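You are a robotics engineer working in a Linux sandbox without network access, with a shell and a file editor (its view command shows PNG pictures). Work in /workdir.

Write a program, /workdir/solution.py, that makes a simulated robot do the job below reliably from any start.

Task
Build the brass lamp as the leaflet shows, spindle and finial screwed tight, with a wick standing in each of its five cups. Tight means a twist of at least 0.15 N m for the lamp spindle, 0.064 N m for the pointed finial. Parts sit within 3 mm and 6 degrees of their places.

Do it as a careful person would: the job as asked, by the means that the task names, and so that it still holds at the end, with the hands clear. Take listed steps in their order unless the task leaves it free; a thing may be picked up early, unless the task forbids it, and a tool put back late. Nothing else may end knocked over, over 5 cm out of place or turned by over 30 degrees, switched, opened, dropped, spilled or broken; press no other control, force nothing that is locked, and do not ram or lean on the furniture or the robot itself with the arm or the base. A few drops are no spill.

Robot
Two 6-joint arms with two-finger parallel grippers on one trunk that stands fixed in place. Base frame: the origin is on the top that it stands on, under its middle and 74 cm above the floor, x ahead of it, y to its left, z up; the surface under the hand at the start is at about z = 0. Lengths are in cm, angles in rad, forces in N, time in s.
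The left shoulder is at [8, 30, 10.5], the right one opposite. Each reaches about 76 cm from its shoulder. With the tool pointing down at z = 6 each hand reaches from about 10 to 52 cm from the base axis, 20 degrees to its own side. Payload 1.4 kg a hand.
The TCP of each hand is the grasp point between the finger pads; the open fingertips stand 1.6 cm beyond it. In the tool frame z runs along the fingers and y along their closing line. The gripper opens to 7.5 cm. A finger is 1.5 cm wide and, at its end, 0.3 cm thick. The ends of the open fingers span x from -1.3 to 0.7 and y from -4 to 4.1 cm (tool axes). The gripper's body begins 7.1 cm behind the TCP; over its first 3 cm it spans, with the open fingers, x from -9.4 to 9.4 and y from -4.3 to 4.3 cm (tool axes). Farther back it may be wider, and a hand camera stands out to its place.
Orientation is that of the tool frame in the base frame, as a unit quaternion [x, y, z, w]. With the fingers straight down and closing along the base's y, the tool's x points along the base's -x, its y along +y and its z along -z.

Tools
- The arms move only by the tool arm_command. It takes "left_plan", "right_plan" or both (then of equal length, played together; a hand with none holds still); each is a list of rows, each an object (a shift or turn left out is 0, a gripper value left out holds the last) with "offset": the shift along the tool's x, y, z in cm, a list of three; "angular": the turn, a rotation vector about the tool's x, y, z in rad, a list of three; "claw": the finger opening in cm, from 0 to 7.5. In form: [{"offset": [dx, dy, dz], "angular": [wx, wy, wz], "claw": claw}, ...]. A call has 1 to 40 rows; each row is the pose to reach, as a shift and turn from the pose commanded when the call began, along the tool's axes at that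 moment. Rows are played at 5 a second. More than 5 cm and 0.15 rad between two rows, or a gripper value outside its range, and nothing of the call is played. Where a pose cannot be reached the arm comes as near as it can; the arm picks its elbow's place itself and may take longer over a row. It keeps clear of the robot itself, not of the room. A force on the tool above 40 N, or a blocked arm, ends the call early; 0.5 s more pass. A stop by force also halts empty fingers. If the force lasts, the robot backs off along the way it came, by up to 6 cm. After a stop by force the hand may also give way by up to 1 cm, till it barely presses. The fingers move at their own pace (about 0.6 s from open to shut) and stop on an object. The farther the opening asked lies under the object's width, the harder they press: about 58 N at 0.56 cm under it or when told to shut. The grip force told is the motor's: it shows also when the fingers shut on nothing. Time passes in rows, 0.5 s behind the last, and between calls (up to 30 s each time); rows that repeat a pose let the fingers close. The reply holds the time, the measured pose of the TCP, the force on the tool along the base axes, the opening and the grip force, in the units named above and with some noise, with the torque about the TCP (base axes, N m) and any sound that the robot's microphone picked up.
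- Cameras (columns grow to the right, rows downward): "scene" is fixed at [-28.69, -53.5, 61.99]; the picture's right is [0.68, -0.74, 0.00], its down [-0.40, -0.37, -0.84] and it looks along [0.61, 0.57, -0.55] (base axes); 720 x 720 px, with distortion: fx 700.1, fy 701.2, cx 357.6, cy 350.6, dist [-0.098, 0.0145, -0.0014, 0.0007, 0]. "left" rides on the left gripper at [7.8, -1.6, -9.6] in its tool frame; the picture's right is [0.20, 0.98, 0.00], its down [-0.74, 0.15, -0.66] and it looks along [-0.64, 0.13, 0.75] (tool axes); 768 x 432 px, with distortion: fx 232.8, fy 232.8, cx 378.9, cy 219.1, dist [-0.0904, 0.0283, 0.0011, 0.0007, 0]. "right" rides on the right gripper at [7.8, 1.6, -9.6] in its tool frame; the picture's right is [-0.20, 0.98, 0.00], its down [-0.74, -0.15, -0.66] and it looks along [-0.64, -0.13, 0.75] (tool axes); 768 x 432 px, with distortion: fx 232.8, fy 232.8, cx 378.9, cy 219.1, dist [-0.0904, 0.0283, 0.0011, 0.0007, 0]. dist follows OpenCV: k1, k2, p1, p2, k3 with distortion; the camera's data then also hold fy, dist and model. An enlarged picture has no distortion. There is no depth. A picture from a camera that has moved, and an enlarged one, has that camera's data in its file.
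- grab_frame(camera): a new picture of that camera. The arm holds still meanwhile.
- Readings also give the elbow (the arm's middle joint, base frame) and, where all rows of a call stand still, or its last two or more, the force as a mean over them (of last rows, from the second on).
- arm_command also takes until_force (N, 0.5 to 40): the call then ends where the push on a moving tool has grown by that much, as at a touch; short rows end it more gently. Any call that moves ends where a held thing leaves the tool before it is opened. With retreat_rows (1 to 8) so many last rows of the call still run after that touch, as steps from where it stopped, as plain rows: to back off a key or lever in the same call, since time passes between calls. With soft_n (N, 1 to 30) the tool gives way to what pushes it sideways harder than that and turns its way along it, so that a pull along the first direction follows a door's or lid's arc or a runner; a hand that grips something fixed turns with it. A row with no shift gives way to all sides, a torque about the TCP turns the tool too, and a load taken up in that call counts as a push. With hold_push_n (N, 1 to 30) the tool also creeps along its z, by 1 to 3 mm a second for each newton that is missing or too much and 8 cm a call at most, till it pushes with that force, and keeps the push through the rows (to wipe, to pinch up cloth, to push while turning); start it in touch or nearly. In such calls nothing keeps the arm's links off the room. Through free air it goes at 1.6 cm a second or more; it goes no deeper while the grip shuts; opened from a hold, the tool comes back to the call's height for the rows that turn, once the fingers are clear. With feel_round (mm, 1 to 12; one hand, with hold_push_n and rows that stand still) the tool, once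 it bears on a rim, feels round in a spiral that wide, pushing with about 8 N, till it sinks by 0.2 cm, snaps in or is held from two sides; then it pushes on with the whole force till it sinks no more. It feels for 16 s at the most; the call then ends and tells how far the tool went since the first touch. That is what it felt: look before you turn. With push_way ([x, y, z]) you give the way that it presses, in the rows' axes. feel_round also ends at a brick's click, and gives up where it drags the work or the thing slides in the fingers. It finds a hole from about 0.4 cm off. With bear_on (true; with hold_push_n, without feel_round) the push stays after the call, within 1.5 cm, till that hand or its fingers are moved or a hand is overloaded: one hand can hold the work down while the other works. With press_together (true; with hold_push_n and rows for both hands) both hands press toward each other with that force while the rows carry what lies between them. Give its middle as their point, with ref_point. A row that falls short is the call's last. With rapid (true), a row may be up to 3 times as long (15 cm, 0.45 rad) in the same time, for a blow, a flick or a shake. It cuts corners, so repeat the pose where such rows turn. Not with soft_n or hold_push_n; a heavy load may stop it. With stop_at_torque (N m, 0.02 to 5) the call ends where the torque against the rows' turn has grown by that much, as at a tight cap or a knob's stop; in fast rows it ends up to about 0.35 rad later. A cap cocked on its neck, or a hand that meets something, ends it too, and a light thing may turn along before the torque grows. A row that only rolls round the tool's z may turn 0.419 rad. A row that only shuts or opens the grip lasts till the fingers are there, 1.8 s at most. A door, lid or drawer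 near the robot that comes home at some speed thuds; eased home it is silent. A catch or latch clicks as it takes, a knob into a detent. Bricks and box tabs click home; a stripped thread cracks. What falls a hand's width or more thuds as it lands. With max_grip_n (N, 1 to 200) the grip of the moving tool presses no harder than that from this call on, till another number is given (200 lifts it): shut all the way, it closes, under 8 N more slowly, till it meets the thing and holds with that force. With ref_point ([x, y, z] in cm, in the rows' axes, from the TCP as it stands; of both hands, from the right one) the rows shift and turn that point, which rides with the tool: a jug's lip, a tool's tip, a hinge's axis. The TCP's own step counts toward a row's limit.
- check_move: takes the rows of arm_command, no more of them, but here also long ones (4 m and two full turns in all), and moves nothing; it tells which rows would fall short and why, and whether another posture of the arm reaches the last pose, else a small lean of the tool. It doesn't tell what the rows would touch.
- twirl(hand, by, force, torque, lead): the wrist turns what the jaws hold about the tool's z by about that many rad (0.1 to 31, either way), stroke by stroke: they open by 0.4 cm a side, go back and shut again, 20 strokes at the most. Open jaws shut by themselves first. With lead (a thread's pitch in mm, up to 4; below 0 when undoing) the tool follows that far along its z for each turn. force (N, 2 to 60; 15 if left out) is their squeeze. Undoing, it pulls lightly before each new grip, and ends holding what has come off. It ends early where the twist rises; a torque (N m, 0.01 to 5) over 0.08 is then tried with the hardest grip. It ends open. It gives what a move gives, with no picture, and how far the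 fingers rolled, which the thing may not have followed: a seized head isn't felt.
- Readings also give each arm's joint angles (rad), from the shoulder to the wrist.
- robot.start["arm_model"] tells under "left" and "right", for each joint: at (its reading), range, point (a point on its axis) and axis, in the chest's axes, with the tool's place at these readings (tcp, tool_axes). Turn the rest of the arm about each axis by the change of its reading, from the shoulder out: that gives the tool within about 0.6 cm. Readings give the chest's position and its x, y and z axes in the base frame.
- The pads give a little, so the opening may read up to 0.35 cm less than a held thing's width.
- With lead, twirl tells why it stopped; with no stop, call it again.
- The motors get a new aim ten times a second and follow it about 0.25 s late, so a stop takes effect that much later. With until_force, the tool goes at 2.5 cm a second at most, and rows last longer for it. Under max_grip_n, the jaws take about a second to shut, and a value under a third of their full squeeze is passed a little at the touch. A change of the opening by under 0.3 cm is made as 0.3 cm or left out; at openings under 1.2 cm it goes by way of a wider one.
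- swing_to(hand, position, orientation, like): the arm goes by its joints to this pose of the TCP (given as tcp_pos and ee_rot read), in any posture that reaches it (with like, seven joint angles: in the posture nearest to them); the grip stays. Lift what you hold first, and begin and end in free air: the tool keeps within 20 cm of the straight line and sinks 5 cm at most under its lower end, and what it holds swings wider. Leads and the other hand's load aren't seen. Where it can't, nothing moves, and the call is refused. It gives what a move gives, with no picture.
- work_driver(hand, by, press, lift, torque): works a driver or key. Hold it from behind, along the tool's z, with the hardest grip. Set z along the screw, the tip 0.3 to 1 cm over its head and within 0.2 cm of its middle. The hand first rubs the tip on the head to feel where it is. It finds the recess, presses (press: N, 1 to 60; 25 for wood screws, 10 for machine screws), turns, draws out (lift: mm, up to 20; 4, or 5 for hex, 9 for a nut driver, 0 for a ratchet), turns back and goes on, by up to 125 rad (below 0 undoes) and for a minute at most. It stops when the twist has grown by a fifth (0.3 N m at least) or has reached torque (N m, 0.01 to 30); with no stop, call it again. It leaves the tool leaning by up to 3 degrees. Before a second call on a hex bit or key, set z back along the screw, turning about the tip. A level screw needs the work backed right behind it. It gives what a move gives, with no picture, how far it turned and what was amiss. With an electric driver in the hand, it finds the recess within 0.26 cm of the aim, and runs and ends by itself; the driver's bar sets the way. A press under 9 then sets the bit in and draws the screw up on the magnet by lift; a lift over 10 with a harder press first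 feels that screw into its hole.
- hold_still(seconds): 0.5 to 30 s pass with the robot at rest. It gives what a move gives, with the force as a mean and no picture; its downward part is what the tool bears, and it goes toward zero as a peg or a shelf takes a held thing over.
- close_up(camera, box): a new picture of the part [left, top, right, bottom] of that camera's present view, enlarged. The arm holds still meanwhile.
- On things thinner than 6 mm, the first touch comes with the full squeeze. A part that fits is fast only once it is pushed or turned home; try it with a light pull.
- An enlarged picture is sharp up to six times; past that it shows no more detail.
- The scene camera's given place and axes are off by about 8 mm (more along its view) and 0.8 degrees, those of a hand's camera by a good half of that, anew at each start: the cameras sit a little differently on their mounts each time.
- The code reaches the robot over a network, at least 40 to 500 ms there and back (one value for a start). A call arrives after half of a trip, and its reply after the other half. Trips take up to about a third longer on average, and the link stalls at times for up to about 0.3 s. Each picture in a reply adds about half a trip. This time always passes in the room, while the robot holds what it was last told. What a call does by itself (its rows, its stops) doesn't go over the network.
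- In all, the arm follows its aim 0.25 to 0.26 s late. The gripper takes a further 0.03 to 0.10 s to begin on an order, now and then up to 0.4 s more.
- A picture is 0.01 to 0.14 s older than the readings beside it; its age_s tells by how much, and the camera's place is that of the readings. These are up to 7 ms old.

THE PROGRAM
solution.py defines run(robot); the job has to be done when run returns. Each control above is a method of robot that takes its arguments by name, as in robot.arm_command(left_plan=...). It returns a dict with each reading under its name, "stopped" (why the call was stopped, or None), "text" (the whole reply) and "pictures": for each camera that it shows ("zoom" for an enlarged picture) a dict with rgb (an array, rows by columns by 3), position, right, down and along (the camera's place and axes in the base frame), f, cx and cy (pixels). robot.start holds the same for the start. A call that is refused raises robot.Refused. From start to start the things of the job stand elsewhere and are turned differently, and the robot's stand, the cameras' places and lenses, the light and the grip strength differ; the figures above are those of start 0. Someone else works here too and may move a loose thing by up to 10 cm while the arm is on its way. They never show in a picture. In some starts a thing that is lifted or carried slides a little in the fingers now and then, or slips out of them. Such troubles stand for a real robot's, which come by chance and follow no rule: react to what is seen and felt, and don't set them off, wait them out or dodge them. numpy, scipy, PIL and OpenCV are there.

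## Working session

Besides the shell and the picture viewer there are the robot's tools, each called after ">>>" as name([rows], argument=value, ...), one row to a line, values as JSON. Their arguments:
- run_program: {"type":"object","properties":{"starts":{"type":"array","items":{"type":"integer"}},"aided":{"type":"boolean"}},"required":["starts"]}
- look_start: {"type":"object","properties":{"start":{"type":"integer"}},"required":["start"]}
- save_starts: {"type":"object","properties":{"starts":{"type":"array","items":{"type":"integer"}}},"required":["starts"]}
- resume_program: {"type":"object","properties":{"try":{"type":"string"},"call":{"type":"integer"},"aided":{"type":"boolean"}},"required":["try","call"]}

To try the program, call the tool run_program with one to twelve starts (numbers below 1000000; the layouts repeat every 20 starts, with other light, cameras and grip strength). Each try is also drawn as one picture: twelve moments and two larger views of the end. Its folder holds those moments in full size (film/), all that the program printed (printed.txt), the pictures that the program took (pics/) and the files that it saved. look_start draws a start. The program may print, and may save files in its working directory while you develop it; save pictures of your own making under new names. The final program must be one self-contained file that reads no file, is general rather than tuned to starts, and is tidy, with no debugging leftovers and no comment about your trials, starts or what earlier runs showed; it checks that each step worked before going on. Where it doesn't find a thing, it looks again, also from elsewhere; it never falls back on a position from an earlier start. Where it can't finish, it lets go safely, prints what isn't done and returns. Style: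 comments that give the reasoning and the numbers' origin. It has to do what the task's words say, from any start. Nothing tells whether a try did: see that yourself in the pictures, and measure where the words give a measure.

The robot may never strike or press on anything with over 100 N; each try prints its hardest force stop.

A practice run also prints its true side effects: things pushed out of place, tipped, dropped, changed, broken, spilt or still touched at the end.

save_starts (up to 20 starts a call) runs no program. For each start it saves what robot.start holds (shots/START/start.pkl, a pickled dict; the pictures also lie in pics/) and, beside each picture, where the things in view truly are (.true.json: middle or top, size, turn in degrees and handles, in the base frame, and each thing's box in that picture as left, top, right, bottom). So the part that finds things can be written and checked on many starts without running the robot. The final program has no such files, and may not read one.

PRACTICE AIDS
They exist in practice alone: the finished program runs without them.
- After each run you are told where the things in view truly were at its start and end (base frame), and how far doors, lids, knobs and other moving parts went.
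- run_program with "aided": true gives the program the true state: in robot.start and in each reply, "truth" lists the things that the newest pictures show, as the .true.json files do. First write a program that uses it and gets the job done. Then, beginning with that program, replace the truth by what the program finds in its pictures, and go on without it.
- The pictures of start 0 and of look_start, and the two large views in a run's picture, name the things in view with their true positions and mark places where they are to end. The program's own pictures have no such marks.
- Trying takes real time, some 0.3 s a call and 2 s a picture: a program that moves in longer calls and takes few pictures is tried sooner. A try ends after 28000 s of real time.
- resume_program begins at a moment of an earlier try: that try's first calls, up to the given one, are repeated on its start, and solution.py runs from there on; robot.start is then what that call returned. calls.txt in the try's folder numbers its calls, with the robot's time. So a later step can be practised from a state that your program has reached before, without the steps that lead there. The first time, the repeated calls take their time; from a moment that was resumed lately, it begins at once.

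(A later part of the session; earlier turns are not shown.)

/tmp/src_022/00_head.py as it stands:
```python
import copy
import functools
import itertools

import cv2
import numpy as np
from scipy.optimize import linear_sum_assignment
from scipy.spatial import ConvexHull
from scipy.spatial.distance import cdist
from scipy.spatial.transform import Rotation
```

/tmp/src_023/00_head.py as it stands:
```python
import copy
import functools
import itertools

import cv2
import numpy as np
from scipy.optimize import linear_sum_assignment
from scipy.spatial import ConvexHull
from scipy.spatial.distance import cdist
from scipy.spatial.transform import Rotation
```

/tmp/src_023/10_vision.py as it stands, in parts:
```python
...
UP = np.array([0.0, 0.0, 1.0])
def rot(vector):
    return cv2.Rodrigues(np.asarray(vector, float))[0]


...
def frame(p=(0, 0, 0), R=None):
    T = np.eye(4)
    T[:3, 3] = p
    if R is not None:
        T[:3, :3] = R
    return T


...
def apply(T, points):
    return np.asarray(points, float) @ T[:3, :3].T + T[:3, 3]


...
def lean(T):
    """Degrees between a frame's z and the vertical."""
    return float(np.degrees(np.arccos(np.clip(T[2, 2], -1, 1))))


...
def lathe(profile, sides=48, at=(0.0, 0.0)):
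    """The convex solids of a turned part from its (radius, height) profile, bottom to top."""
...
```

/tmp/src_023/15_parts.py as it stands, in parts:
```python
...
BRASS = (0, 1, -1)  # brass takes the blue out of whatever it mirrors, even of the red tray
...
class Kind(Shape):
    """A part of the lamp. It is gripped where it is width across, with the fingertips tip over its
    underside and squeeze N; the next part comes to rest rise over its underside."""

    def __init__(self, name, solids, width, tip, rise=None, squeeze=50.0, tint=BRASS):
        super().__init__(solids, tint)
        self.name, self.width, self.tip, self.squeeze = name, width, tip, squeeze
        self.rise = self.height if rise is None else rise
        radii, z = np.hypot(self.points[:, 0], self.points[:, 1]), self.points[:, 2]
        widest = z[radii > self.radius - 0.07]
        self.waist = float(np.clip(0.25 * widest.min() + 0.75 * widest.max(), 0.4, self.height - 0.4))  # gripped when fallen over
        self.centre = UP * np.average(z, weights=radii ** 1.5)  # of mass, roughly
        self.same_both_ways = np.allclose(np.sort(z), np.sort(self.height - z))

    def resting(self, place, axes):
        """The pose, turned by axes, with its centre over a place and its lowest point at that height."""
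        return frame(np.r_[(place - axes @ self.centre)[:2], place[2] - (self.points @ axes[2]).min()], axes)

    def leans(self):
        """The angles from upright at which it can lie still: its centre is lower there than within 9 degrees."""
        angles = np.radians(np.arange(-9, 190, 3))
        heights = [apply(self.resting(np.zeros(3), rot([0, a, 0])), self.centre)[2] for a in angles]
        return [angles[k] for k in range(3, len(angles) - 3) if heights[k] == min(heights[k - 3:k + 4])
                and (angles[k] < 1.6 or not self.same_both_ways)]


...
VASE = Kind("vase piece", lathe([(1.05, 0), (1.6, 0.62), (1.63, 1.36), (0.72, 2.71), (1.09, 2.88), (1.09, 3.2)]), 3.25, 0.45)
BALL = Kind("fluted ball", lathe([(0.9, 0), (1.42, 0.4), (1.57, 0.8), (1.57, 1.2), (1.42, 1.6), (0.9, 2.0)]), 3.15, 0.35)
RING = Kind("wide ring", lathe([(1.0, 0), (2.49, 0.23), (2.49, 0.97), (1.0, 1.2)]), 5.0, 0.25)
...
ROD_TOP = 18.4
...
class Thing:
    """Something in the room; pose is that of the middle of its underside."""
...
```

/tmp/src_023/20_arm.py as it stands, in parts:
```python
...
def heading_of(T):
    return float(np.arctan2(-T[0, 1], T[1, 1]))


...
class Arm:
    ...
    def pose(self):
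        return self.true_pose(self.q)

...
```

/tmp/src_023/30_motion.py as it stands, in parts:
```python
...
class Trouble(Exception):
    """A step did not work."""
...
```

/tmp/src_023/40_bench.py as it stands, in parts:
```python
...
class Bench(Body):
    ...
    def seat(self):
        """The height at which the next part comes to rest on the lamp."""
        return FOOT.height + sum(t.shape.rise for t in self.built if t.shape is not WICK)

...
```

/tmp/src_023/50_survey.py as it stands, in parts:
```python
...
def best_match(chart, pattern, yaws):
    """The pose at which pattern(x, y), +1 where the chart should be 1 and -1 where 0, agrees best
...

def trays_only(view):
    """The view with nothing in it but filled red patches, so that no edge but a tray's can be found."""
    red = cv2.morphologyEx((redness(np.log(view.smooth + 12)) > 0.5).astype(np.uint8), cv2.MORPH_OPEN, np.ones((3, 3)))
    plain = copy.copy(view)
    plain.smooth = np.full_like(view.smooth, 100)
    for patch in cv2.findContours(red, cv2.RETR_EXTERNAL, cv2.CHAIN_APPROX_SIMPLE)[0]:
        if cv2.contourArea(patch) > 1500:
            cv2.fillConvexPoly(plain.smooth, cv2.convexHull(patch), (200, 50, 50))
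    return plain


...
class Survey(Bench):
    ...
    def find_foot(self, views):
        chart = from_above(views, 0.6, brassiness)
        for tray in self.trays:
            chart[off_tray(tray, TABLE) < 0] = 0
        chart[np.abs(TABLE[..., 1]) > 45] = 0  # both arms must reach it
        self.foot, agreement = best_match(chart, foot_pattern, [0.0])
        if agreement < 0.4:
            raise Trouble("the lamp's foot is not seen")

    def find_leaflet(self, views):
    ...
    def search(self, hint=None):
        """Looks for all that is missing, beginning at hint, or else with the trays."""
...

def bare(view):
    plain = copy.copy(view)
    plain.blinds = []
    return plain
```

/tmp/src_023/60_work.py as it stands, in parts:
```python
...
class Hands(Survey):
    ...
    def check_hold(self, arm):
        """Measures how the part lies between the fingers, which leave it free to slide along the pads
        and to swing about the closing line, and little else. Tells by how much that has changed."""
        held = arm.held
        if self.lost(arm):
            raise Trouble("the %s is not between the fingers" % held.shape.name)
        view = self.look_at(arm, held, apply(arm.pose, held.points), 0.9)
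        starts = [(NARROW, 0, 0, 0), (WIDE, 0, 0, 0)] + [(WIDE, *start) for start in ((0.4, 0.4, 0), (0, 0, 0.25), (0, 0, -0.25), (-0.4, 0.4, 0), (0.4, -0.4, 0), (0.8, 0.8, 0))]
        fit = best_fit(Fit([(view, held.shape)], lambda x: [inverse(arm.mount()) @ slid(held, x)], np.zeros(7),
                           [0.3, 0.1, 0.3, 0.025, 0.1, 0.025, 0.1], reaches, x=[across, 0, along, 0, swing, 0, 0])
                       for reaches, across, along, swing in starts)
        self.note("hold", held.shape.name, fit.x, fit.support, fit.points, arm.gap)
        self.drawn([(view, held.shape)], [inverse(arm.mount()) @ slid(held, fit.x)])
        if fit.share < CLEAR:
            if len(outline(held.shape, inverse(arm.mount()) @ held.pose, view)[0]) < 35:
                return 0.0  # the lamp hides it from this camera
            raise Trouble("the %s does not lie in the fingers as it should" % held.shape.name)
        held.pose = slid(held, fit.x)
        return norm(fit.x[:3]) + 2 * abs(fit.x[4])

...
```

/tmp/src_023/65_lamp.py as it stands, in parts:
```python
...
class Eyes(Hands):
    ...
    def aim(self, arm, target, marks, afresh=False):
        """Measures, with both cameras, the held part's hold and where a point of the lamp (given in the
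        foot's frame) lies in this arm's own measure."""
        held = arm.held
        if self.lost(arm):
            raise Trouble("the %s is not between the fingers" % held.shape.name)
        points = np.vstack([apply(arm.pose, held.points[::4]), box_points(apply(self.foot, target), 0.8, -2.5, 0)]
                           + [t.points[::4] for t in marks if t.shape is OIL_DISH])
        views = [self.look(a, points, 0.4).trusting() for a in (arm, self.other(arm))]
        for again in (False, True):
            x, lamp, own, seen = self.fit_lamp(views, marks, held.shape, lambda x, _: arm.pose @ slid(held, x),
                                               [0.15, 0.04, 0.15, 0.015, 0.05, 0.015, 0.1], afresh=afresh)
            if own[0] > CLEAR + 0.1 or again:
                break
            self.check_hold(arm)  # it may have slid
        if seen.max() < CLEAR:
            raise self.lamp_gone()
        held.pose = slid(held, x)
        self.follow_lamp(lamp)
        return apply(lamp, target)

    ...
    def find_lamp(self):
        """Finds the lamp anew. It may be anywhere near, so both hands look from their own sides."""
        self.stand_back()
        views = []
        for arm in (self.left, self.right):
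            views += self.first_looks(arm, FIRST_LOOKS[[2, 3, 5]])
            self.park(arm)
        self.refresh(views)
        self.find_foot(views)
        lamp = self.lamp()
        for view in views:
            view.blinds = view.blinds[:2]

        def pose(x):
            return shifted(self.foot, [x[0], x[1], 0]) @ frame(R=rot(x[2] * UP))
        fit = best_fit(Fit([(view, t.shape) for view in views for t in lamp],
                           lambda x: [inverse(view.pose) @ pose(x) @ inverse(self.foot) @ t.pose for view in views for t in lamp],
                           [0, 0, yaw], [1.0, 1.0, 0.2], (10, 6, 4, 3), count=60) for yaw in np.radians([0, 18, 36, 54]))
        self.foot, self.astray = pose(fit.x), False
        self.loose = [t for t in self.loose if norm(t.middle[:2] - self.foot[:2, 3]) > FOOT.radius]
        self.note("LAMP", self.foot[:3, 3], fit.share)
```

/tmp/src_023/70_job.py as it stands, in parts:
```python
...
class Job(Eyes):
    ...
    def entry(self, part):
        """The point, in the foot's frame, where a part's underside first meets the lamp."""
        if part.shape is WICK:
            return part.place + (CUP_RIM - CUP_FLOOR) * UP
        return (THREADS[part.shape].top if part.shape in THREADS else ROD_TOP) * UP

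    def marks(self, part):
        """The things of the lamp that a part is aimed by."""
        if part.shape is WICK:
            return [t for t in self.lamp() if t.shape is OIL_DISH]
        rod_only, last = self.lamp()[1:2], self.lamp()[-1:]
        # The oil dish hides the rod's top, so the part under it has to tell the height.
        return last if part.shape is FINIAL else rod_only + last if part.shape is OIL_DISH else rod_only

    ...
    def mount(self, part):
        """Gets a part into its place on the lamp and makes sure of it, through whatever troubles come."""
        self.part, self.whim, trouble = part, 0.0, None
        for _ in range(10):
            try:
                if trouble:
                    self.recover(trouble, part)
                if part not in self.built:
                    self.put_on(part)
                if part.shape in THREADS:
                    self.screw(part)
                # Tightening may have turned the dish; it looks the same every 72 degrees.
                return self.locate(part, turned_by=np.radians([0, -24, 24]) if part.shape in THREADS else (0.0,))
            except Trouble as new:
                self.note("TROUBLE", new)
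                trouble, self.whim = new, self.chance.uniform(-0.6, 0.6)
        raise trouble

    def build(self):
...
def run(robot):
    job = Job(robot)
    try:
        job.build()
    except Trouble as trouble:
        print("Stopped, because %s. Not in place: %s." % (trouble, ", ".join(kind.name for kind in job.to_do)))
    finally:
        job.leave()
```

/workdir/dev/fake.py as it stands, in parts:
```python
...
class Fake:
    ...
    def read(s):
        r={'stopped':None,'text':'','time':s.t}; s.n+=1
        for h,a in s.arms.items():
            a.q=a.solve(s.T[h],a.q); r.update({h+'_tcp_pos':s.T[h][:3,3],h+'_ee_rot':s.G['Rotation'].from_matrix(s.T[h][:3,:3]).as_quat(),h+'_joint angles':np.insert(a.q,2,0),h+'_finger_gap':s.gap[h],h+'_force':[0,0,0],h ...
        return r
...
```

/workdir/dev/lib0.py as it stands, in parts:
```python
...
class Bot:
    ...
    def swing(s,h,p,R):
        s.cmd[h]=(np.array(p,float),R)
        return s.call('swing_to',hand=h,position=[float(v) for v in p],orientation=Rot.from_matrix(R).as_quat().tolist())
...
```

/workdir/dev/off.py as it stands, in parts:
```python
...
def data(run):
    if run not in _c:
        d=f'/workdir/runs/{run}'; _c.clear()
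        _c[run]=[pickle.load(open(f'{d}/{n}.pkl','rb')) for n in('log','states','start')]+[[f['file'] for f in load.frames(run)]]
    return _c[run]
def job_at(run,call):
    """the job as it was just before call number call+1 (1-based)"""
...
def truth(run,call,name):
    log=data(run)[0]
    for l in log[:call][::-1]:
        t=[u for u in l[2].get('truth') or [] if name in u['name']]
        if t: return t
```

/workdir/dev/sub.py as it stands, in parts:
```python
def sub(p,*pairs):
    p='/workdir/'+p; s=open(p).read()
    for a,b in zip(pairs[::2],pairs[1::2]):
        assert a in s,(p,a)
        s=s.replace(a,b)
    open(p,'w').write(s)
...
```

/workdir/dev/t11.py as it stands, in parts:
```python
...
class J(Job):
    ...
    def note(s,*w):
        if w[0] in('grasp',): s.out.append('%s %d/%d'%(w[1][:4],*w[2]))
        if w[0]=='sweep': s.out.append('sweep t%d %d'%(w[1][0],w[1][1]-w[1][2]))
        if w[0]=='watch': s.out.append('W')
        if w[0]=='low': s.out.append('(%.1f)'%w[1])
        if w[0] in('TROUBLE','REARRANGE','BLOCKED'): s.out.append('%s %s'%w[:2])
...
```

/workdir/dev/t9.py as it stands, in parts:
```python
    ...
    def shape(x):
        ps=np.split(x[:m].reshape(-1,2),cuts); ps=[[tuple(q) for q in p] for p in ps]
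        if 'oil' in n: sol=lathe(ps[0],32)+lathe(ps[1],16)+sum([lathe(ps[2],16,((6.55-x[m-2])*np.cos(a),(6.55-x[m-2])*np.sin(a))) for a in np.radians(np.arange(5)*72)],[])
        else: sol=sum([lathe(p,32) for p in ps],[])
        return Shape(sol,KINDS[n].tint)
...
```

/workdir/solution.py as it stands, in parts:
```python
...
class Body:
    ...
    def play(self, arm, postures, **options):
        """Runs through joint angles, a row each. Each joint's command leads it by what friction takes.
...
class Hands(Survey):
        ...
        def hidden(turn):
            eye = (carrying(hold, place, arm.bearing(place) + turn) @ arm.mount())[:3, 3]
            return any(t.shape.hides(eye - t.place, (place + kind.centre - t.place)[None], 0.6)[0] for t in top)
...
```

```bash
cd /workdir; awk '$1>=780' runs/023_start69/notes.txt | grep -E "seated|LAMP|TROUBLE|DONE|wick \[|BLOCK" | cut -c1-170 | head -40; python3 - <<'E'
import pickle,numpy as np
S=pickle.load(open('runs/023_start69/states.pkl','rb'))
for k in (800,812,845,860):
    f=S[k]['foot']; print(k,f[:3,3].round(2),np.degrees(np.arctan2(f[1,0],f[0,0])).round(1),len(S[k]['built']))
E
```

```text
793 1404s seated pointed finial (array([28.89,  7.04, 20.51]), array([-0.01,  0.01,  0.1 ]), 1.3164497537299107)
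803 1418s grasp ghee wick [-66.69  34.  ]
805 1418s place ghee wick [-0.07 -0.14 -0.   -0.03] [0.82] [134]
807 1422s place ghee wick [-0.02  0.04  0.03 -0.  ] [0.84] [135]
811 1429s hold ghee wick [ 0.1   0.03  0.04 -0.01 -0.13  0.01  0.01] [0.99] [93] 1.52
812 1429s TROUBLE the lamp is not where it was
840 1464s LAMP [28.79  6.96  0.  ] 0.65
848 1476s hold ghee wick [ 0.01  0.   -0.01 -0.   -0.01  0.    0.01] [0.96] [92] 1.52
851 1479s lamp ghee wick [ 0.01 -0.   -0.01  0.    0.01 -0.    0.    0.1   0.   -0.01 -0.01  0.13 -0.06 -0.14] [0.98 0.97 0.   0.95] [ 94 105   0 138]
856 1486s lamp ghee wick [ 0.    0.   -0.01  0.    0.   -0.    0.01 -0.05 -0.04 -0.05 -0.    0.05 -0.08 -0.16] [0.98 0.94 0.   0.95] [ 94 105   0 138]
859 1489s lamp ghee wick [-0.02 -0.    0.02  0.    0.   -0.    0.    0.04  0.02 -0.08  0.    0.09 -0.05 -0.19] [0.94 0.94 0.   0.94] [ 62 100   0 138]
859 1489s wick [ 0.01  0.02 -0.56] 0.67
863 1493s lamp ghee wick [-0.03  0.04  0.06 -0.01 -0.03 -0.    0.01 -0.06 -0.    0.14 -0.06 -0.18] [0.88 0.   0.95 0.   0.94 0.27 0.57 0.   0.   0.9  0.68 0.89 1.   1.  ]
863 1493s seated ghee wick (array([31.78, 11.34, 16.25]), array([-0.03,  0.04,  0.06]), 1.6534938895283253)
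873 1506s grasp ghee wick [17.35 34.  ]
875 1506s place ghee wick [ 0.19 -0.01  0.01 -0.02] [0.87] [133]
877 1510s place ghee wick [-0.08  0.11  0.08 -0.05] [0.89] [136]
882 1518s hold ghee wick [ 0.05 -0.02 -0.01  0.01 -0.08 -0.   -0.02] [0.99] [87] 1.51
886 1523s hold ghee wick [ 0.01  0.   -0.02  0.   -0.02 -0.   -0.  ] [1.] [87] 1.51
889 1525s lamp ghee wick [-0.   -0.01  0.02  0.    0.06 -0.    0.03 -0.05 -0.08  0.12 -0.   -0.14  0.05  0.17] [0.98 0.92 0.93 0.92] [ 88  87  58 114]
893 1531s lamp ghee wick [-0.   -0.    0.   -0.    0.03 -0.    0.01  0.    0.    0.06  0.   -0.14  0.06  0.1 ] [0.98 0.89 0.93 0.96] [ 90  91  54 113]
896 1534s lamp ghee wick [ 0.01  0.01 -0.02 -0.   -0.02  0.    0.02  0.04  0.02  0.03 -0.   -0.08  0.04  0.07] [0.97 0.9  0.99 0.92] [ 62  96   8 107]
896 1534s wick [-0.01 -0.07 -0.49] 0.53
900 1538s lamp ghee wick [-0.09 -0.04  0.11  0.01 -0.   -0.03  0.01  0.01  0.   -0.1   0.04  0.04] [0.98 0.   1.   0.   0.98 0.92 0.46 0.93 0.   0.93 0.29 0.93 0.98 0.9 ]
900 1538s seated ghee wick (array([33.77,  5.44, 16.37]), array([-0.09, -0.04,  0.11]), 0.8525807463993542)
910 1550s grasp ghee wick [-16.78  38.  ]
912 1550s place ghee wick [0.13 0.04 0.03 0.01] [0.87] [134]
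914 1554s place ghee wick [-0.02  0.06  0.03 -0.  ] [0.84] [135]
919 1562s hold ghee wick [ 0.1  -0.04 -0.02 -0.   -0.13  0.   -0.02] [1.] [90] 1.54
923 1568s hold ghee wick [ 0.    0.   -0.   -0.    0.    0.   -0.01] [1.] [89] 1.54
926 1570s lamp ghee wick [ 0.04  0.01 -0.06 -0.    0.06  0.   -0.02  0.03 -0.12  0.12 -0.01 -0.25 -0.07  0.35] [0.99 0.97 0.85 0.92] [ 93 101  54 106]
930 1576s lamp ghee wick [-0.01 -0.    0.03 -0.    0.04  0.   -0.01 -0.04  0.09  0.05  0.   -0.27  0.01  0.28] [0.98 0.97 0.88 0.92] [ 92 107  56 105]
934 1580s lamp ghee wick [ 0.01  0.   -0.    0.   -0.02  0.   -0.02 -0.11  0.03  0.03  0.   -0.4   0.03  0.26] [0.98 0.98 1.   0.93] [ 62 107   8 105]
934 1580s wick [ 0.08 -0.06 -0.44] 0.51
938 1585s lamp ghee wick [ 0.08 -0.05  0.13  0.01 -0.01 -0.    0.04  0.07  0.   -0.32  0.02  0.28] [0.99 0.   0.91 0.   0.99 1.   0.   1.   0.   0.58 0.21 0.87 1.   0.  ]
938 1585s seated ghee wick (array([25.56, 11.01, 16.45]), array([ 0.08, -0.05,  0.13]), 0.9034551991640717)
944 1594s grasp ghee wick [-42.71  34.  ]
946 1594s place ghee wick [ 0.17 -0.09  0.   -0.02] [0.89] [134]
948 1598s place ghee wick [ 0.01  0.06  0.07 -0.02] [0.86] [135]
953 1607s hold ghee wick [ 0.09 -0.04 -0.03 -0.01 -0.11  0.    0.02] [0.97] [87] 1.51
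800 [28.9   7.03  0.  ] -13.4 9
812 [28.9   7.03  0.  ] -13.4 9
845 [28.79  6.96  0.  ] -15.5 9
860 [28.87  6.94  0.  ] -16.0 10
```

```bash
cd /workdir; cat dev/tr.py; cat dev/off.py | head -60; python3 - <<'E'
import pickle
L=pickle.load(open('runs/023_start69/log.pkl','rb'))
for l in L[300:400]:
    t=l[2].get('truth')
    if t:
        print([x for x in t if 'ball' in x['name']][:1]); break
E
```

```text
import pickle,sys,numpy as np
run,name=sys.argv[1],sys.argv[2]; a,b=map(int,sys.argv[3:5]) if len(sys.argv)>3 else (0,9999)
L=pickle.load(open(f'/workdir/runs/{run}/log.pkl','rb')); last=None
for i,l in enumerate(L[a:b],a+1):
    t=[(u['centre'],u['yaw'],u['tilt']) for u in l[2].get('truth') or [] if name in u['name']]
    if t and t!=last: print(i,l[0],l[2].get('time'),t,l[2].get('left_tcp_pos'),l[2].get('left_finger_gap'),l[2].get('right_tcp_pos'),l[2].get('right_finger_gap')); last=t
# offline harness: job at a call of a run, with the logged replies
import sys,os,pickle,cv2,numpy as np,glob
sys.path.insert(0,'/workdir/dev'); import load
G={}
def build(src='/workdir/src'):
    G.clear()
    for f in sorted(glob.glob(src+'/*.py')): exec(compile(open(f).read(),f,'exec'),G)
    G['Body'].note=G['Body'].drawn=G['Body'].shown=lambda *a:0
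    return G
np.set_printoptions(precision=2,suppress=True,linewidth=200)
_c={}
def data(run):
    if run not in _c:
        d=f'/workdir/runs/{run}'; _c.clear()
        _c[run]=[pickle.load(open(f'{d}/{n}.pkl','rb')) for n in('log','states','start')]+[[f['file'] for f in load.frames(run)]]
    return _c[run]
def job_at(run,call):
    """the job as it was just before call number call+1 (1-based)"""
    log,S,start,files=data(run)
    class R:
        class Refused(Exception): pass
        def __init__(s):
            s.start=start; s.i=call
            for c,p in start['pictures'].items(): p['rgb']=np.zeros((432,768,3),np.uint8)
        def __getattr__(s,name):
            def f(**k):
                n,_,r,p=log[s.i]; assert n==name,(s.i,n,name); kk=sum(len(l[3]) for l in log[:s.i]); s.i+=1; r=dict(r); r['pictures']={}
                for c,q in p.items(): r['pictures'][c]=dict(q,rgb=cv2.imread(files[kk])[:,:,::-1]); kk+=1
                return r
            return f
    j=G['Job'](R()); s=S[call]; K={k.name:k for k in G['ALL_PARTS']}; th=lambda t:t and G['Thing'](K[t[0]],t[1].copy())
    last=next(l[2] for l in log[:call][::-1] if 'left_tcp_pos' in l[2])
    for a in(j.left,j.right):
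        a.__dict__.update(s['arms'][a.side]); a.held=th(a.held); a.take(last)
    j.foot,j.leaflet=s['foot'],s['leaflet']; j.trays=[G['Thing'](G['TRAY'],T) for T in s['trays']]; j.loose=[th(t) for t in s['loose']]; j.built=[th(t) for t in s['built']]
    j.worker=s['worker'] and getattr(j,s['worker'])
    return j
def truth(run,call,name):
    log=data(run)[0]
    for l in log[:call][::-1]:
        t=[u for u in l[2].get('truth') or [] if name in u['name']]
        if t: return t
[{'name': 'fluted ball', 'centre': [29.7, 6.6, 19.7], 'size': [3.2, 3.2, 2.0], 'yaw': -116.0, 'tilt': 20, 'foot_top_z': [18.1, 21.3]}]
```

```bash
cd /workdir; cat > dev/t30.py <<'E'
# believed lean of the held ball against the true one, after each hold check
import pickle,glob,sys,numpy as np,os
sys.path.insert(0,'/workdir/dev'); import off
G=off.build()
for d in sorted(glob.glob('runs/02[23]_*')):
    run=os.path.basename(d); out=[]
    for l in open(d+'/notes.txt'):
        if ' hold fluted' in l:
            c=int(l.split()[0])
            try: j=off.job_at(run,c)
            except Exception as e: continue
            a=next((a for a in (j.left,j.right) if a.held),None)
            t=off.truth(run,c,'ball')
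            sw=float(l.split('[')[1].split(']')[0].split()[4])
            if a: out.append('%.0f/%d(%.2f)'%(G['lean'](a.pose@a.held.pose),t[0]['tilt'],sw))
    print(run,' '.join(out))
E
OMP_NUM_THREADS=1 python3 dev/t30.py
```

```text
022_start30 3/0(-0.04) 0/2(0.01) 5/3(0.04)
022_start38 8/0(0.14) 3/11(-0.06) 7/3(0.16)
022_start40 3/0(-0.00) 3/3(-0.05) 5/3(0.05)
022_start41 9/1(0.15) 1/8(-0.03) 1/1(0.00)
022_start42 0/0(-0.01) 1/1(0.01) 13/3(0.19) 14/3(0.02) 1/2(-0.01)
022_start43 5/1(0.09) 5/5(-0.08) 9/4(0.06)
022_start44 2/1(0.04) 9/2(0.16) 4/7(0.01)
022_start45 15/1(0.27) 8/15(-0.15) 8/2(0.08)
023_start63 4/1(0.07) 4/4(-0.08) 3/3(-0.00)
023_start66 1/2(0.05) 6/1(0.04) 1/6(0.01) 8/2(0.08)
023_start67 5/1(0.09) 5/5(-0.09) 9/3(0.08)
023_start69 2/0(0.03) 4/2(0.06) 9/2(0.16) 21/2(0.19) 6/16(0.04) 0/22(-0.01) 4/10(0.01) 6/7(-0.13)
023_start71 10/1(0.18) 1/10(-0.01) 3/5(0.05) 6/4(-0.00)
023_start73 0/1(0.03) 1/1(0.03) 3/3(0.01)
023_start75 6/1(0.11) 6/5(-0.11) 2/2(-0.01)
023_start79 8/0(0.14) 1/8(-0.02) 11/6(0.09)
```

```bash
cd /workdir; cat > dev/t30.py <<'E'
# believed lean of a held part against the true one, after each hold check
import pickle,glob,sys,numpy as np,os,collections
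sys.path.insert(0,'/workdir/dev'); import off
G=off.build(); R=collections.defaultdict(list)
for d in sorted(glob.glob('runs/02[23]_*')):
    run=os.path.basename(d); seen=set()
    for l in open(d+'/notes.txt'):
        if ' hold ' in l and 'wick' not in l:
            c=int(l.split()[0]); name=l.split(' hold ')[1].split(' [')[0]
            try: j=off.job_at(run,c)
            except Exception as e: continue
            a=next((a for a in (j.left,j.right) if a.held),None)
            t=off.truth(run,c,name)
            if a and t: R[name,name in seen].append((G['lean'](a.pose@a.held.pose),t[0].get('tilt',0)))
            seen.add(name)
for k,v in sorted(R.items()):
    v=np.array(v); print(k,len(v),'believed',np.percentile(v[:,0],[50,90]).round(1),'true',np.percentile(v[:,1],[50,90]).round(1),'diff',np.percentile(abs(v[:,0]-v[:,1]),[50,90,100]).round(1))
E
OMP_NUM_THREADS=1 python3 dev/t30.py
```

```text
('bell piece', False) 16 believed [1.8 2.5] true [1. 2.] diff [0.3 1.3 1.5]
('bell piece', True) 32 believed [1.9 3.5] true [2.  3.9] diff [0.4 0.9 1.2]
('drip dish', False) 16 believed [1.  1.3] true [1. 1.] diff [0.3 0.6 0.7]
('drip dish', True) 34 believed [1.6 3.2] true [1.5 3. ] diff [0.3 0.6 0.8]
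('five-cup oil dish', False) 16 believed [0.6 1. ] true [1. 1.] diff [0.4 0.5 0.6]
('five-cup oil dish', True) 35 believed [1.3 2.9] true [2. 3.] diff [0.3 0.7 0.8]
('fluted ball', False) 16 believed [4.2 9.3] true [1. 1.] diff [ 3.2  8.7 14.3]
('fluted ball', True) 41 believed [4.6 9.5] true [ 3. 10.] diff [ 4.4  9.8 21.9]
('lamp spindle', False) 16 believed [0.4 0.7] true [0. 1.] diff [0.4 0.8 2.8]
('lamp spindle', True) 31 believed [0.9 1.7] true [1. 1.] diff [0.4 0.8 2. ]
('lotus piece', False) 16 believed [1.  1.6] true [0.  0.5] diff [0.9 1.4 2.2]
('lotus piece', True) 32 believed [1.5 2.4] true [2. 4.] diff [0.7 1.6 2.1]
('pointed finial', False) 16 believed [0.4 0.9] true [0. 1.] diff [0.3 0.6 0.8]
('pointed finial', True) 17 believed [0.4 1. ] true [0.  1.4] diff [0.4 0.6 1.6]
('vase piece', False) 16 believed [1.1 1.3] true [0. 1.] diff [0.9 1.2 4.5]
('vase piece', True) 32 believed [2.8 3.8] true [2. 3.] diff [0.8 1.2 1.4]
('wide ring', False) 16 believed [0.8 1. ] true [0. 1.] diff [0.6 0.8 1. ]
('wide ring', True) 32 believed [1.6 3.2] true [2. 4.] diff [0.6 0.9 1.3]
```

```bash
cd /workdir; cat dev/t27.py; echo ----; cat dev/t28.py; grep -h "BLOCKED" runs/02[1-3]_*/notes.txt | cut -d' ' -f3- | sort | uniq -c
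```

```text
import sys,time; sys.path.insert(0,'/workdir/dev'); from off import *
import off
src=sys.argv[1]; globals().update(build(src)); res={}
for run in sys.argv[3:]:
    notes=[l.split() for l in open(f'/workdir/runs/{run}/notes.txt')]
    calls=sorted({int(w[0]) for w in notes if len(w)>3 and w[2]=='lamp'}); log=data(run)[0]; sk={'left':np.zeros(3),'right':np.zeros(3)}; skip={int(w[0]) for w in notes if len(w)>3 and w[2] in('entered','hold')}; calls=[c for c in calls if c not in skip and log[c-1][0]==log[c-2][0]=='close_up']; prev=None; skip-={int(w[0]) for w in notes if len(w)>3 and w[2]=='lamp' and w[3]=='zzz'}
    S=data(run)[1]
    for c in calls:
        j=job_at(run,c-2); arm=j.left if j.left.held else j.right
        if not arm.held: continue
        kind=arm.held.shape; info=[]
        j.note=lambda *w: info.append(w)
        if kind is WICK:
            floor=next(t for t in j.built if t.shape is OIL_DISH).place[2]+CUP_FLOOR
            cup=min(CUPS,key=lambda q:norm((apply(j.foot,[*q,0])-apply(arm.pose,arm.held.place))[:2])); part=Thing(WICK,frame([*cup,floor]))
        else: part=Thing(kind,frame(j.seat()*UP))
        t0=time.time(); arm.skew=sk[arm.side]
        if prev and prev[0]==kind.name and c-prev[1]<7: j.foot=prev[2]
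        first=not any(int(w[0])==c and w[2] in('off','spiral','wick') for w in notes if len(w)>2)
        try: top=j.aim(arm,j.entry(part),j.marks(part),*([first] if 'tmp' not in src else [])); o=apply(arm.pose,arm.held.place)-top
        except Exception as e: o=np.full(3,np.nan)
        tr=np.full(3,np.nan); sk[arm.side]=arm.skew; prev=(kind.name,c,j.foot)
        if kind is not WICK and kind is not OIL_DISH:
            try:
                tr=np.array(truth(run,c,kind.name)[0]['centre'])-truth(run,c,'foot')[0]['centre']; tr[2]+=9.2-kind.height/2-j.entry(part)[2]
            except Exception: pass
        if kind is WICK:
            try:
                f=np.array(truth(run,c,'foot')[0]['centre']); d=truth(run,c,'oil')[0]; p=apply(arm.pose,arm.held.place)
                k=min((np.array(t['centre']) for t in truth(run,c,'wick')),key=lambda t:norm(t-p))
                tr=min((k-np.r_[f[:2]+5.24*flat(np.radians(d['yaw']+18+72*i))[:2],18.5] for i in range(5)),key=norm)
                if norm(tr)>2: tr=tr*np.nan
            except Exception: pass
        w=next((w for w in info if w[0]=='lamp'),None)
        res[run,c]=(kind.name,o,tr,w and w[3],w and w[4],w and w[2][-3:],time.time()-t0)
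pickle.dump(res,open(sys.argv[2],'wb'))
----
import pickle,sys,numpy as np
np.set_printoptions(precision=2,suppress=True,linewidth=220)
A,B=(pickle.load(open(f,'rb')) for f in sys.argv[1:3])
for k in A:
    if k not in B: continue
    a,b=A[k],B[k]
    if not np.linalg.norm(a[1]-b[1])<0.09:
        print(k[0][:3]+k[0][-2:],k[1],a[0][:4],'true',a[2],'old',a[1],a[3],'new',b[1],b[3],b[5])
for n,X in(('old',A),('new',B)):
    e=np.array([np.linalg.norm((v[1]-v[2])[:2]) for v in X.values()]); e=e[np.isfinite(e)]
    print(n,len(X),len(e),np.percentile(e,[50,90,99]),(e>.2).sum(),'time %.2f'%np.mean([v[6] for v in X.values()]))
if len(sys.argv)>3:
  for k,b in B.items():
    if np.linalg.norm((b[1]-b[2])[:2])>.2: print(k[0][:3]+k[0][-2:],k[1],b[0][:4],'true',b[2],'new',b[1],b[3],b[4])
      2 BLOCKED drip dish
      6 BLOCKED five-cup oil dish
      6 BLOCKED fluted ball
      5 BLOCKED ghee wick
     13 BLOCKED lamp spindle
      1 BLOCKED pointed finial
```

```bash
cd /workdir; python3 - <<'E'
import sys; sys.path.insert(0,'dev')
from sub import sub
sub('src/15_parts.py','''    underside and squeeze N; the next part comes to rest rise over its underside."""

    def __init__(self, name, solids, width, tip, rise=None, squeeze=50.0, tint=BRASS):
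        super().__init__(solids, tint)
        self.name, self.width, self.tip, self.squeeze = name, width, tip, squeeze
''','''    underside and squeeze N, and may then swing by about so many rad; the next part comes to rest rise
    over its underside."""

    def __init__(self, name, solids, width, tip, rise=None, squeeze=50.0, swing=0.1, tint=BRASS):
        super().__init__(solids, tint)
        self.name, self.width, self.tip, self.squeeze, self.swing = name, width, tip, squeeze, swing
''',
'''BALL = Kind("fluted ball", lathe([(0.9, 0), (1.42, 0.4), (1.57, 0.8), (1.57, 1.2), (1.42, 1.6), (0.9, 2.0)]), 3.15, 0.35)''',
'''# A ball's outline tells next to nothing of its lean, and held at its middle it has no cause to swing.
BALL = Kind("fluted ball", lathe([(0.9, 0), (1.42, 0.4), (1.57, 0.8), (1.57, 1.2), (1.42, 1.6), (0.9, 2.0)]), 3.15, 0.35, swing=0.01)''')
sub('src/60_work.py','[0.3, 0.1, 0.3, 0.025, 0.1, 0.025, 0.1], reaches','[0.3, 0.1, 0.3, 0.025, held.shape.swing, 0.025, 0.1], reaches')
sub('src/65_lamp.py','[0.15, 0.04, 0.15, 0.015, 0.05, 0.015, 0.1]','[0.15, 0.04, 0.15, 0.015, held.shape.swing / 2, 0.015, 0.1]')
sub('src/50_survey.py','''        self.foot, agreement = best_match(chart, foot_pattern, [0.0])
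        if agreement < 0.4:
            raise Trouble("the lamp's foot is not seen")
''','''        pose, agreement = best_match(chart, foot_pattern, [0.0])
        if agreement < 0.4:
            raise Trouble("the lamp's foot is not seen")
        self.foot = pose if self.foot is None else frame(pose[:3, 3], self.foot[:3, :3])  # the cups keep their order
''')
sub('src/65_lamp.py','np.radians([0, 18, 36, 54])','np.radians([0, -18, 18, 36])')
E
cat > dev/t31.py <<'E'
# the ball's hold and aim, replayed as a chain
import sys,time,os; sys.path.insert(0,'/workdir/dev'); from off import *
src=sys.argv[1]; globals().update(build(src)); E=[];L=[];SH=[];CH=[]
for d in sorted(glob.glob('/workdir/runs/02[23]_*')):
    run=os.path.basename(d); log=data(run)[0]; hold=None; out=[]; sk=np.zeros(3)
    for l in open(d+'/notes.txt'):
        w=l.split()
        if len(w)<4 or w[3]!='fluted': continue
        c=int(w[0])
        if w[2]=='grasp': hold=None
        if w[2] not in('hold','lamp'): continue
        j=job_at(run,c-(1 if w[2]=='hold' else 2)); arm=j.left if j.left.held else j.right
        if not arm.held: continue
        if hold is not None: arm.held.pose=hold
        info=[]; j.note=lambda *w: info.append(w); arm.skew=sk
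        try:
            if w[2]=='hold':
                ch=j.check_hold(arm); SH.append(info[0][3][0]); CH.append(ch)
                t=truth(run,c,'ball')[0]; L.append(abs(lean(arm.pose@arm.held.pose)-t['tilt']))
            else:
                part=Thing(BALL,frame(j.seat()*UP)); top=j.aim(arm,j.entry(part),j.marks(part),True); sk=arm.skew
                o=apply(arm.pose@arm.held.pose,UP)-top
                tr=np.array(truth(run,c,'ball')[0]['centre'])-truth(run,c,'foot')[0]['centre']; tr[2]+=9.2-ROD_TOP
                h=heading_of(arm.pose); E.append(rot(-h*UP)@(o-tr))
        except Exception as e: print(run,c,'exc',repr(e)[:60])
        hold=arm.held.pose
E=np.array(E); print('centre err mean',E.mean(0),'sd',E.std(0),'xy',np.percentile(np.hypot(E[:,0],E[:,1]),[50,90,100]),'lean err',np.percentile(L,[50,90,100]),'share',np.percentile(SH,[0,10,50]),'change',np.percentile(CH,[50,90,100]))
E
export OMP_NUM_THREADS=1; (python3 dev/t31.py /tmp/src_023 > /tmp/a.txt 2>&1 &  python3 dev/t31.py /workdir/src > /tmp/b.txt 2>&1; wait); cat /tmp/a.txt /tmp/b.txt
```

```text
centre err mean [-0.02  0.01  0.01] sd [0.07 0.04 0.04] xy [0.05 0.1  0.23] lean err [ 2.97  9.42 24.63] share [0.66 0.7  0.78] change [0.22 0.43 1.03]
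centre err mean [0.   0.01 0.01] sd [0.04 0.04 0.04] xy [0.05 0.09 0.1 ] lean err [0.5  2.66 7.84] share [0.55 0.7  0.79] change [0.08 0.32 0.65]
```

```bash
cd /workdir; python3 - <<'E'
import sys; sys.path.insert(0,'dev')
from sub import sub
s=open('src/00_head.py').read()
open('src/00_head.py','w').write('''"""Builds the brass lamp: seven parts slid over the rod in the leaflet's order, the spindle and the finial
screwed tight, and a wick stood in each cup.

The readings are some millimetres and degrees off, and the holes have about a millimetre of play. So
everything is measured by fitting the known outlines of things to the pictures of the hands' cameras:
first the room together with the arms' own errors, then each part before and after it is gripped, and
then the held part against the lamp, from two sides. Every step is checked. After a trouble the hands
are emptied, whatever is missing is looked for, and the step is done again.

Lengths are in cm, angles in rad. A pose is a 4 x 4 matrix, in the base frame unless said otherwise.
"""
'''+s)
sub('src/50_survey.py','''

def bare(view):
    plain = copy.copy(view)
    plain.blinds = []
    return plain
''','',
'''def trays_only(view):''','''def bare(view):
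    """The view with nothing taken to be hidden."""
    plain = copy.copy(view)
    plain.blinds = []
    return plain


def trays_only(view):''')
sub('src/70_job.py','''                self.note("TROUBLE", new)
''','''                self.note("Trouble", new)
                print("Trouble with the %s: %s." % (part.shape.name, new))
''','''        job.build()
    except Trouble as trouble:
''','''        job.build()
        print("The lamp is built.")
    except Exception as trouble:  # whatever the cause, the hands have to be emptied and taken clear
''')
E
cat > dev/final.py <<'E'
# solution.py without the development calls
import ast,glob,re,builtins
text='\n\n\n'.join(open(f).read().strip('\n') for f in sorted(glob.glob('/workdir/src/*.py')))+'\n'
def dev(n):
    if isinstance(n,ast.For): return all(dev(b) for b in n.body)
    return isinstance(n,ast.Expr) and isinstance(n.value,ast.Call) and isinstance(n.value.func,ast.Attribute) and n.value.func.attr in('note','drawn','shown')
drop=set()
for n in ast.walk(ast.parse(text)):
    if dev(n): drop|=set(range(n.lineno,n.end_lineno+1))
text=''.join(l for i,l in enumerate(text.splitlines(True),1) if i not in drop)
tree=ast.parse(text); compile(text,'solution.py','exec')
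open('/workdir/solution.py','w').write(text)
# unused or unknown names
names=[n for n in ast.walk(tree) if isinstance(n,ast.Name)]
loads={n.id for n in names if isinstance(n.ctx,ast.Load)}; attrs={n.attr for n in ast.walk(tree) if isinstance(n,ast.Attribute) and isinstance(n.ctx,ast.Load)}
known={n.id for n in names if not isinstance(n.ctx,ast.Load)}|set(dir(builtins))
for n in ast.walk(tree):
    if isinstance(n,(ast.FunctionDef,ast.ClassDef)):
        known.add(n.name)
        if n.name not in loads|attrs and not n.name.startswith('__') and n.name!='run': print('unused def',n.name)
    if isinstance(n,ast.arg): known.add(n.arg)
    if isinstance(n,ast.ExceptHandler) and n.name: known.add(n.name)
    if isinstance(n,ast.alias):
        known.add(n.asname or n.name)
        if (n.asname or n.name) not in loads: print('unused import',n.name)
    if isinstance(n,ast.Attribute) and isinstance(n.ctx,ast.Store) and n.attr not in attrs: print('unused attr',n.attr)
    if isinstance(n,ast.FunctionDef):
        own=[m for m in ast.walk(n) if isinstance(m,ast.Name)]
        used={m.id for m in own if isinstance(m.ctx,ast.Load)}
        for v in ({m.id for m in own if isinstance(m.ctx,ast.Store)}|{a.arg for a in n.args.args})-used-{'_','self'}: print('unused',v,'in',n.name)
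print('unknown',loads-known,'unused globals',{t.id for n in tree.body if isinstance(n,ast.Assign) for a in n.targets for t in ast.walk(a) if isinstance(t,ast.Name)}-loads)
print(len(text.splitlines()),'lines; longest',max(map(len,text.splitlines())), 'over 130:',sum(len(l)>130 for l in text.splitlines()), 'over 140:',sum(len(l)>140 for l in text.splitlines()))
print([l for l in text.splitlines() if re.search(r'truth|note\(|open\(|pickle|imwrite',l)])
E
python3 dev/final.py; awk 'length>140{print FILENAME":"FNR": "length}' solution.py | wc -l
```

```text
unused def rays
unused stance in start_thread
unused stance in stand_wick
unused attr force
unused attr torque
unknown set() unused globals set()
2255 lines; longest 177 over 130: 38 over 140: 14
[]
14
```

```bash
cd /workdir; awk 'length>128 && !/self\.note/{print FILENAME":"FNR": "$0}' src/*.py | sed 's/^src\///; s/\.py:/:/'
```

```text
10_vision:210:         colours = colours + cv2.remap(view.smooth, uv[..., 0], uv[..., 1], cv2.INTER_LINEAR, borderMode=cv2.BORDER_REPLICATE) / 3
15_parts:20:         self.waist = float(np.clip(0.25 * widest.min() + 0.75 * widest.max(), 0.4, self.height - 0.4))  # gripped when fallen over
15_parts:38: DRIP_DISH = Kind("drip dish", lathe([(1.05, 0), (3.5, 0.3), (4.97, 0.6), (4.98, 0.85)]) + lathe([(1.05, 0), (1.05, 1.6)]), 2.1, 0.7)
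15_parts:42: BALL = Kind("fluted ball", lathe([(0.9, 0), (1.42, 0.4), (1.57, 0.8), (1.57, 1.2), (1.42, 1.6), (0.9, 2.0)]), 3.15, 0.35, swing=0.01)
15_parts:47: SPINDLE = Kind("lamp spindle", lathe([(1.09, 0), (1.24, 0.29), (1.24, 1.74), (0.89, 3.4)]) + lathe([(0.27, 3.0), (0.27, 4.2), (0.2, 4.3)]), 2.5, 0.35, 3.4)
15_parts:50: WICK = Kind("ghee wick", lathe([(0.8, 0), (0.8, 1.15), (0.73, 1.3), (0.26, 1.76), (0.11, 3.0)], 24), 1.6, 0.6, squeeze=4.0, tint=COTTON)
25_room:80:         away = np.minimum(np.minimum(away, z - self.floor), np.maximum(0.34 * z - 0.94 * local[:, 0], np.abs(local[:, 1]) - 21.0) - 0.5)
25_room:113:             return self.clearance(T, q) >= min([margin] + [t + 0.2 * norm(T[:3, 3] - E[:3, 3]) - 0.3 for t, E in zip(tight, ends)])
25_room:126:             q = arm.joints_for(frame(np.minimum(p, [99, 99, 34]), tool_axes(heading, tilt_of(E) + chance.normal(0, 0.15 * spread))))
30_motion:194:         rest = Shape([apply(other.pose, s) for s in gripper(other.gap, 0.12).solids] + arm_solids(arm) + arm_solids(other), DARK)
40_bench:29:         return [Thing(FOOT, self.foot), Thing(rod(self.seat()), self.foot)] + [Thing(t.shape, self.foot @ t.pose) for t in self.built]
40_bench:125:             if arm.spare(q) < 2 * SPARE or space.clearance(T, q) < 2.5 or arm.sign * arm.bearing(T[:3, 3]) > 1.1 or arm.sign * T[1, 3] < -8:
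50_survey:160:         sights = [(views[v], t.shape) for v, _, t in pairs] + [(bare(view), Shape(fingers(view.gap)[:3] + fingers(view.gap)[5:8], DARK)) for view in gripping]
50_survey:169:             cameras = [inverse(view.arm.true_pose(view.q, errors[view.arm], sag) @ mounts[view.arm]) for view, sag in zip(views, sags)]
50_survey:173:         fit = Fit(sights, poses, np.r_[np.zeros(size * len(arms)), rest], np.r_[np.tile(Arm.SPREAD, len(arms)), np.tile([3.0, 3.0, 0.2], len(groups))],
50_survey:223:             fit = Fit([(v, kind) for v in views], poses, np.zeros(6), np.array([1, 1, 0.15 * give, 0.1 * give, 0.1 * give, 0.25]) + 1e-4,
50_survey:236:         free &= ((TABLE - self.leaflet[:2, 3]) @ self.leaflet[:2, 0] < -0.5) & (np.abs(TABLE[..., 1]) < 54)  # the table ends at 57
50_survey:237:         for base in (self.left.base, self.right.base, np.zeros(3)) if fallen else ():  # the robot's plates are as pale as cotton
50_survey:241:         spots = [(xy, radius, tint) for measure, z, tint in ((brassiness, 1.0, BRASS), (paleness, 0.9 if fallen else 1.3, COTTON))
50_survey:250:                     scores[[other is kind for other in kinds], k] = support + 0.3 * (fallen and seen_well(things[kind, k], views))
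50_survey:358:                 support, pose = self.fit_part(views, thing.shape, self.floor_at(xy), [thing.pose[:3, :3]], float(lean(thing.pose) > 1))
50_survey:376:             rings = [hint[:2] + r * flat(a)[:2] for r, count in ((0, 1), (10, 5), (22, 9)) for a in np.arange(count) * 2 * np.pi / count]
60_work:71:         for slant, turn in itertools.product(slants, sorted(np.arange(-1.5, 1.51, 0.15), key=lambda turn: (hidden(turn), abs(turn - self.whim)))):
60_work:72:             if space.least([carrying(hold, place + z * UP, arm.bearing(place) + turn, slant) for z in (0.6, 2.0, 4.0)]) > enough:
60_work:94:                 found.append((3 * min(room, 0.85) - 0.3 * abs(wrap(heading - arm.bearing(thing.place) - self.whim)) + worth(G), G))
60_work:108:                 fit = Fit([(view, thing.shape)], lambda x: [inverse(view.pose) @ shifted(thing.pose, x)], np.zeros(3), [0.3, 0.3, 0.15], (6, 4, 3), count=60)
60_work:121:         fit = Fit([(view, thing.shape)], lambda x: [inverse(view.pose) @ pose(x)], np.zeros(4), [0.3, 0.3, 0.1, 0.1], NARROW[1:], x=np.r_[start, 0])
60_work:134:         starts = [(NARROW, 0, 0, 0), (WIDE, 0, 0, 0)] + [(WIDE, *start) for start in ((0.4, 0.4, 0), (0, 0, 0.25), (0, 0, -0.25), (-0.4, 0.4, 0), (0.4, -0.4, 0), (0.8, 0.8, 0))]
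60_work:221:                     T = held.shape.resting(spot + 0.15 * UP, tool_axes(arm.bearing(spot) + turn, tilt) @ held.pose[:3, :3]) @ inverse(held.pose)
65_lamp:24:         self.go_to_first(arm, self.viewpoints(arm, box_points(top, 4.0, -3, 4), (20, 38), (ROD_TOP + 1.5, ROD_TOP + 7), wish, room))
65_lamp:51:             return (np.c_[n[:, 0], n[:, 1:].sum(1)] for n in np.reshape([fit.support * fit.points, fit.points], (2, len(views), -1)))
65_lamp:54:             fit = Fit(sights, poses, np.r_[np.zeros(size + 3), yaw, np.zeros(3)], np.r_[spread, [0.2] * 3, 0.1, [0.25] * 3], reaches,
65_lamp:66:                 ahead, yaw = flat(np.arctan2(*(self.foot - views[0].pose)[1::-1, 3])), min(yaws, key=lambda yaw: abs(yaw - fit.x[size + 3]))
65_lamp:68:                 skews = [arm.skew, still] + [views[1].pose[:3, :3] @ (C - best_shift(views[1], shape, C, 1.4 / norm(C[:3, 3]), blinds(x, k))[0])[:3, 3]
65_lamp:69:                                              for k, ((view, shape), C) in enumerate(zip(sights, poses(x))) if view is views[1] and shape.tint is not None]
65_lamp:126:         self.go_to_first(arm, self.viewpoints(arm, box_points(place, 3.5, -1.5, 4), (15, 26), (max(place[2], 7) + 1, max(place[2], 7) + 7),
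65_lamp:145:                            lambda x: [inverse(view.pose) @ pose(x) @ inverse(self.foot) @ t.pose for view in views for t in lamp],
70_job:75:                     self.attempt(self.watch, arm, [grasps[0], shifted(grasps[0], HOVER * UP)] + self.poses_at_lamp(part, hold, *stance))
70_job:79:             self.rearrange(things[0], things[0].place if tilts[self.arms_for(things[0].place)[0]] else self.foot[:3, 3] - [13, 0, 0])
70_job:86:         stance = self.stance(arm, part.shape, arm.held.pose, entry, 0.3, (0.0, 0.06, 0.12) if part.shape is WICK else (0.0, 0.03))
70_job:124:         radius, depth = np.interp(rows, [1, 16, 21, 25], [0, 0.22, 0.22, 0]), np.interp(rows, [0, 3, 18, 25], [0.0, 0.2, 0.3, 0.5])
70_job:188:         return next((arm for arm in (self.left, self.right) if arm.held and arm.held.shape is part.shape and not self.lost(arm)), None)
70_job:224:                 if found and found[1][2] < max(heights) + 0.3 and norm(found[1][:2]) < (0.4 if part.shape is WICK else 0.3) and found[2] < 6:
70_job:233:             while turn < 1.1 and space.least([grip_pose(kind, place + z * UP, middle + way * (turn + 0.1), tilt) for z in (0.25, 0.9)]) > 0.3:
70_job:266:         tilt = max(np.radians([38, 42, 46, 50, 54]), key=lambda tilt: -np.diff(self.sweep(arm, kind, seat, tilt))[0] - abs(tilt - 0.8))
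70_job:305:             met = met + 1 if self.stroke(arm, kind, seat, tilt, (middle + 0.25, middle - 0.25), thread.grip, 1.5 * thread.twist, 0.02) else 0
70_job:375:         wicks = [Thing(WICK, frame([*cup, floor])) for cup in sorted(CUPS, key=lambda cup: -norm(apply(self.foot, [*cup, 0]) - self.right.base))]
```

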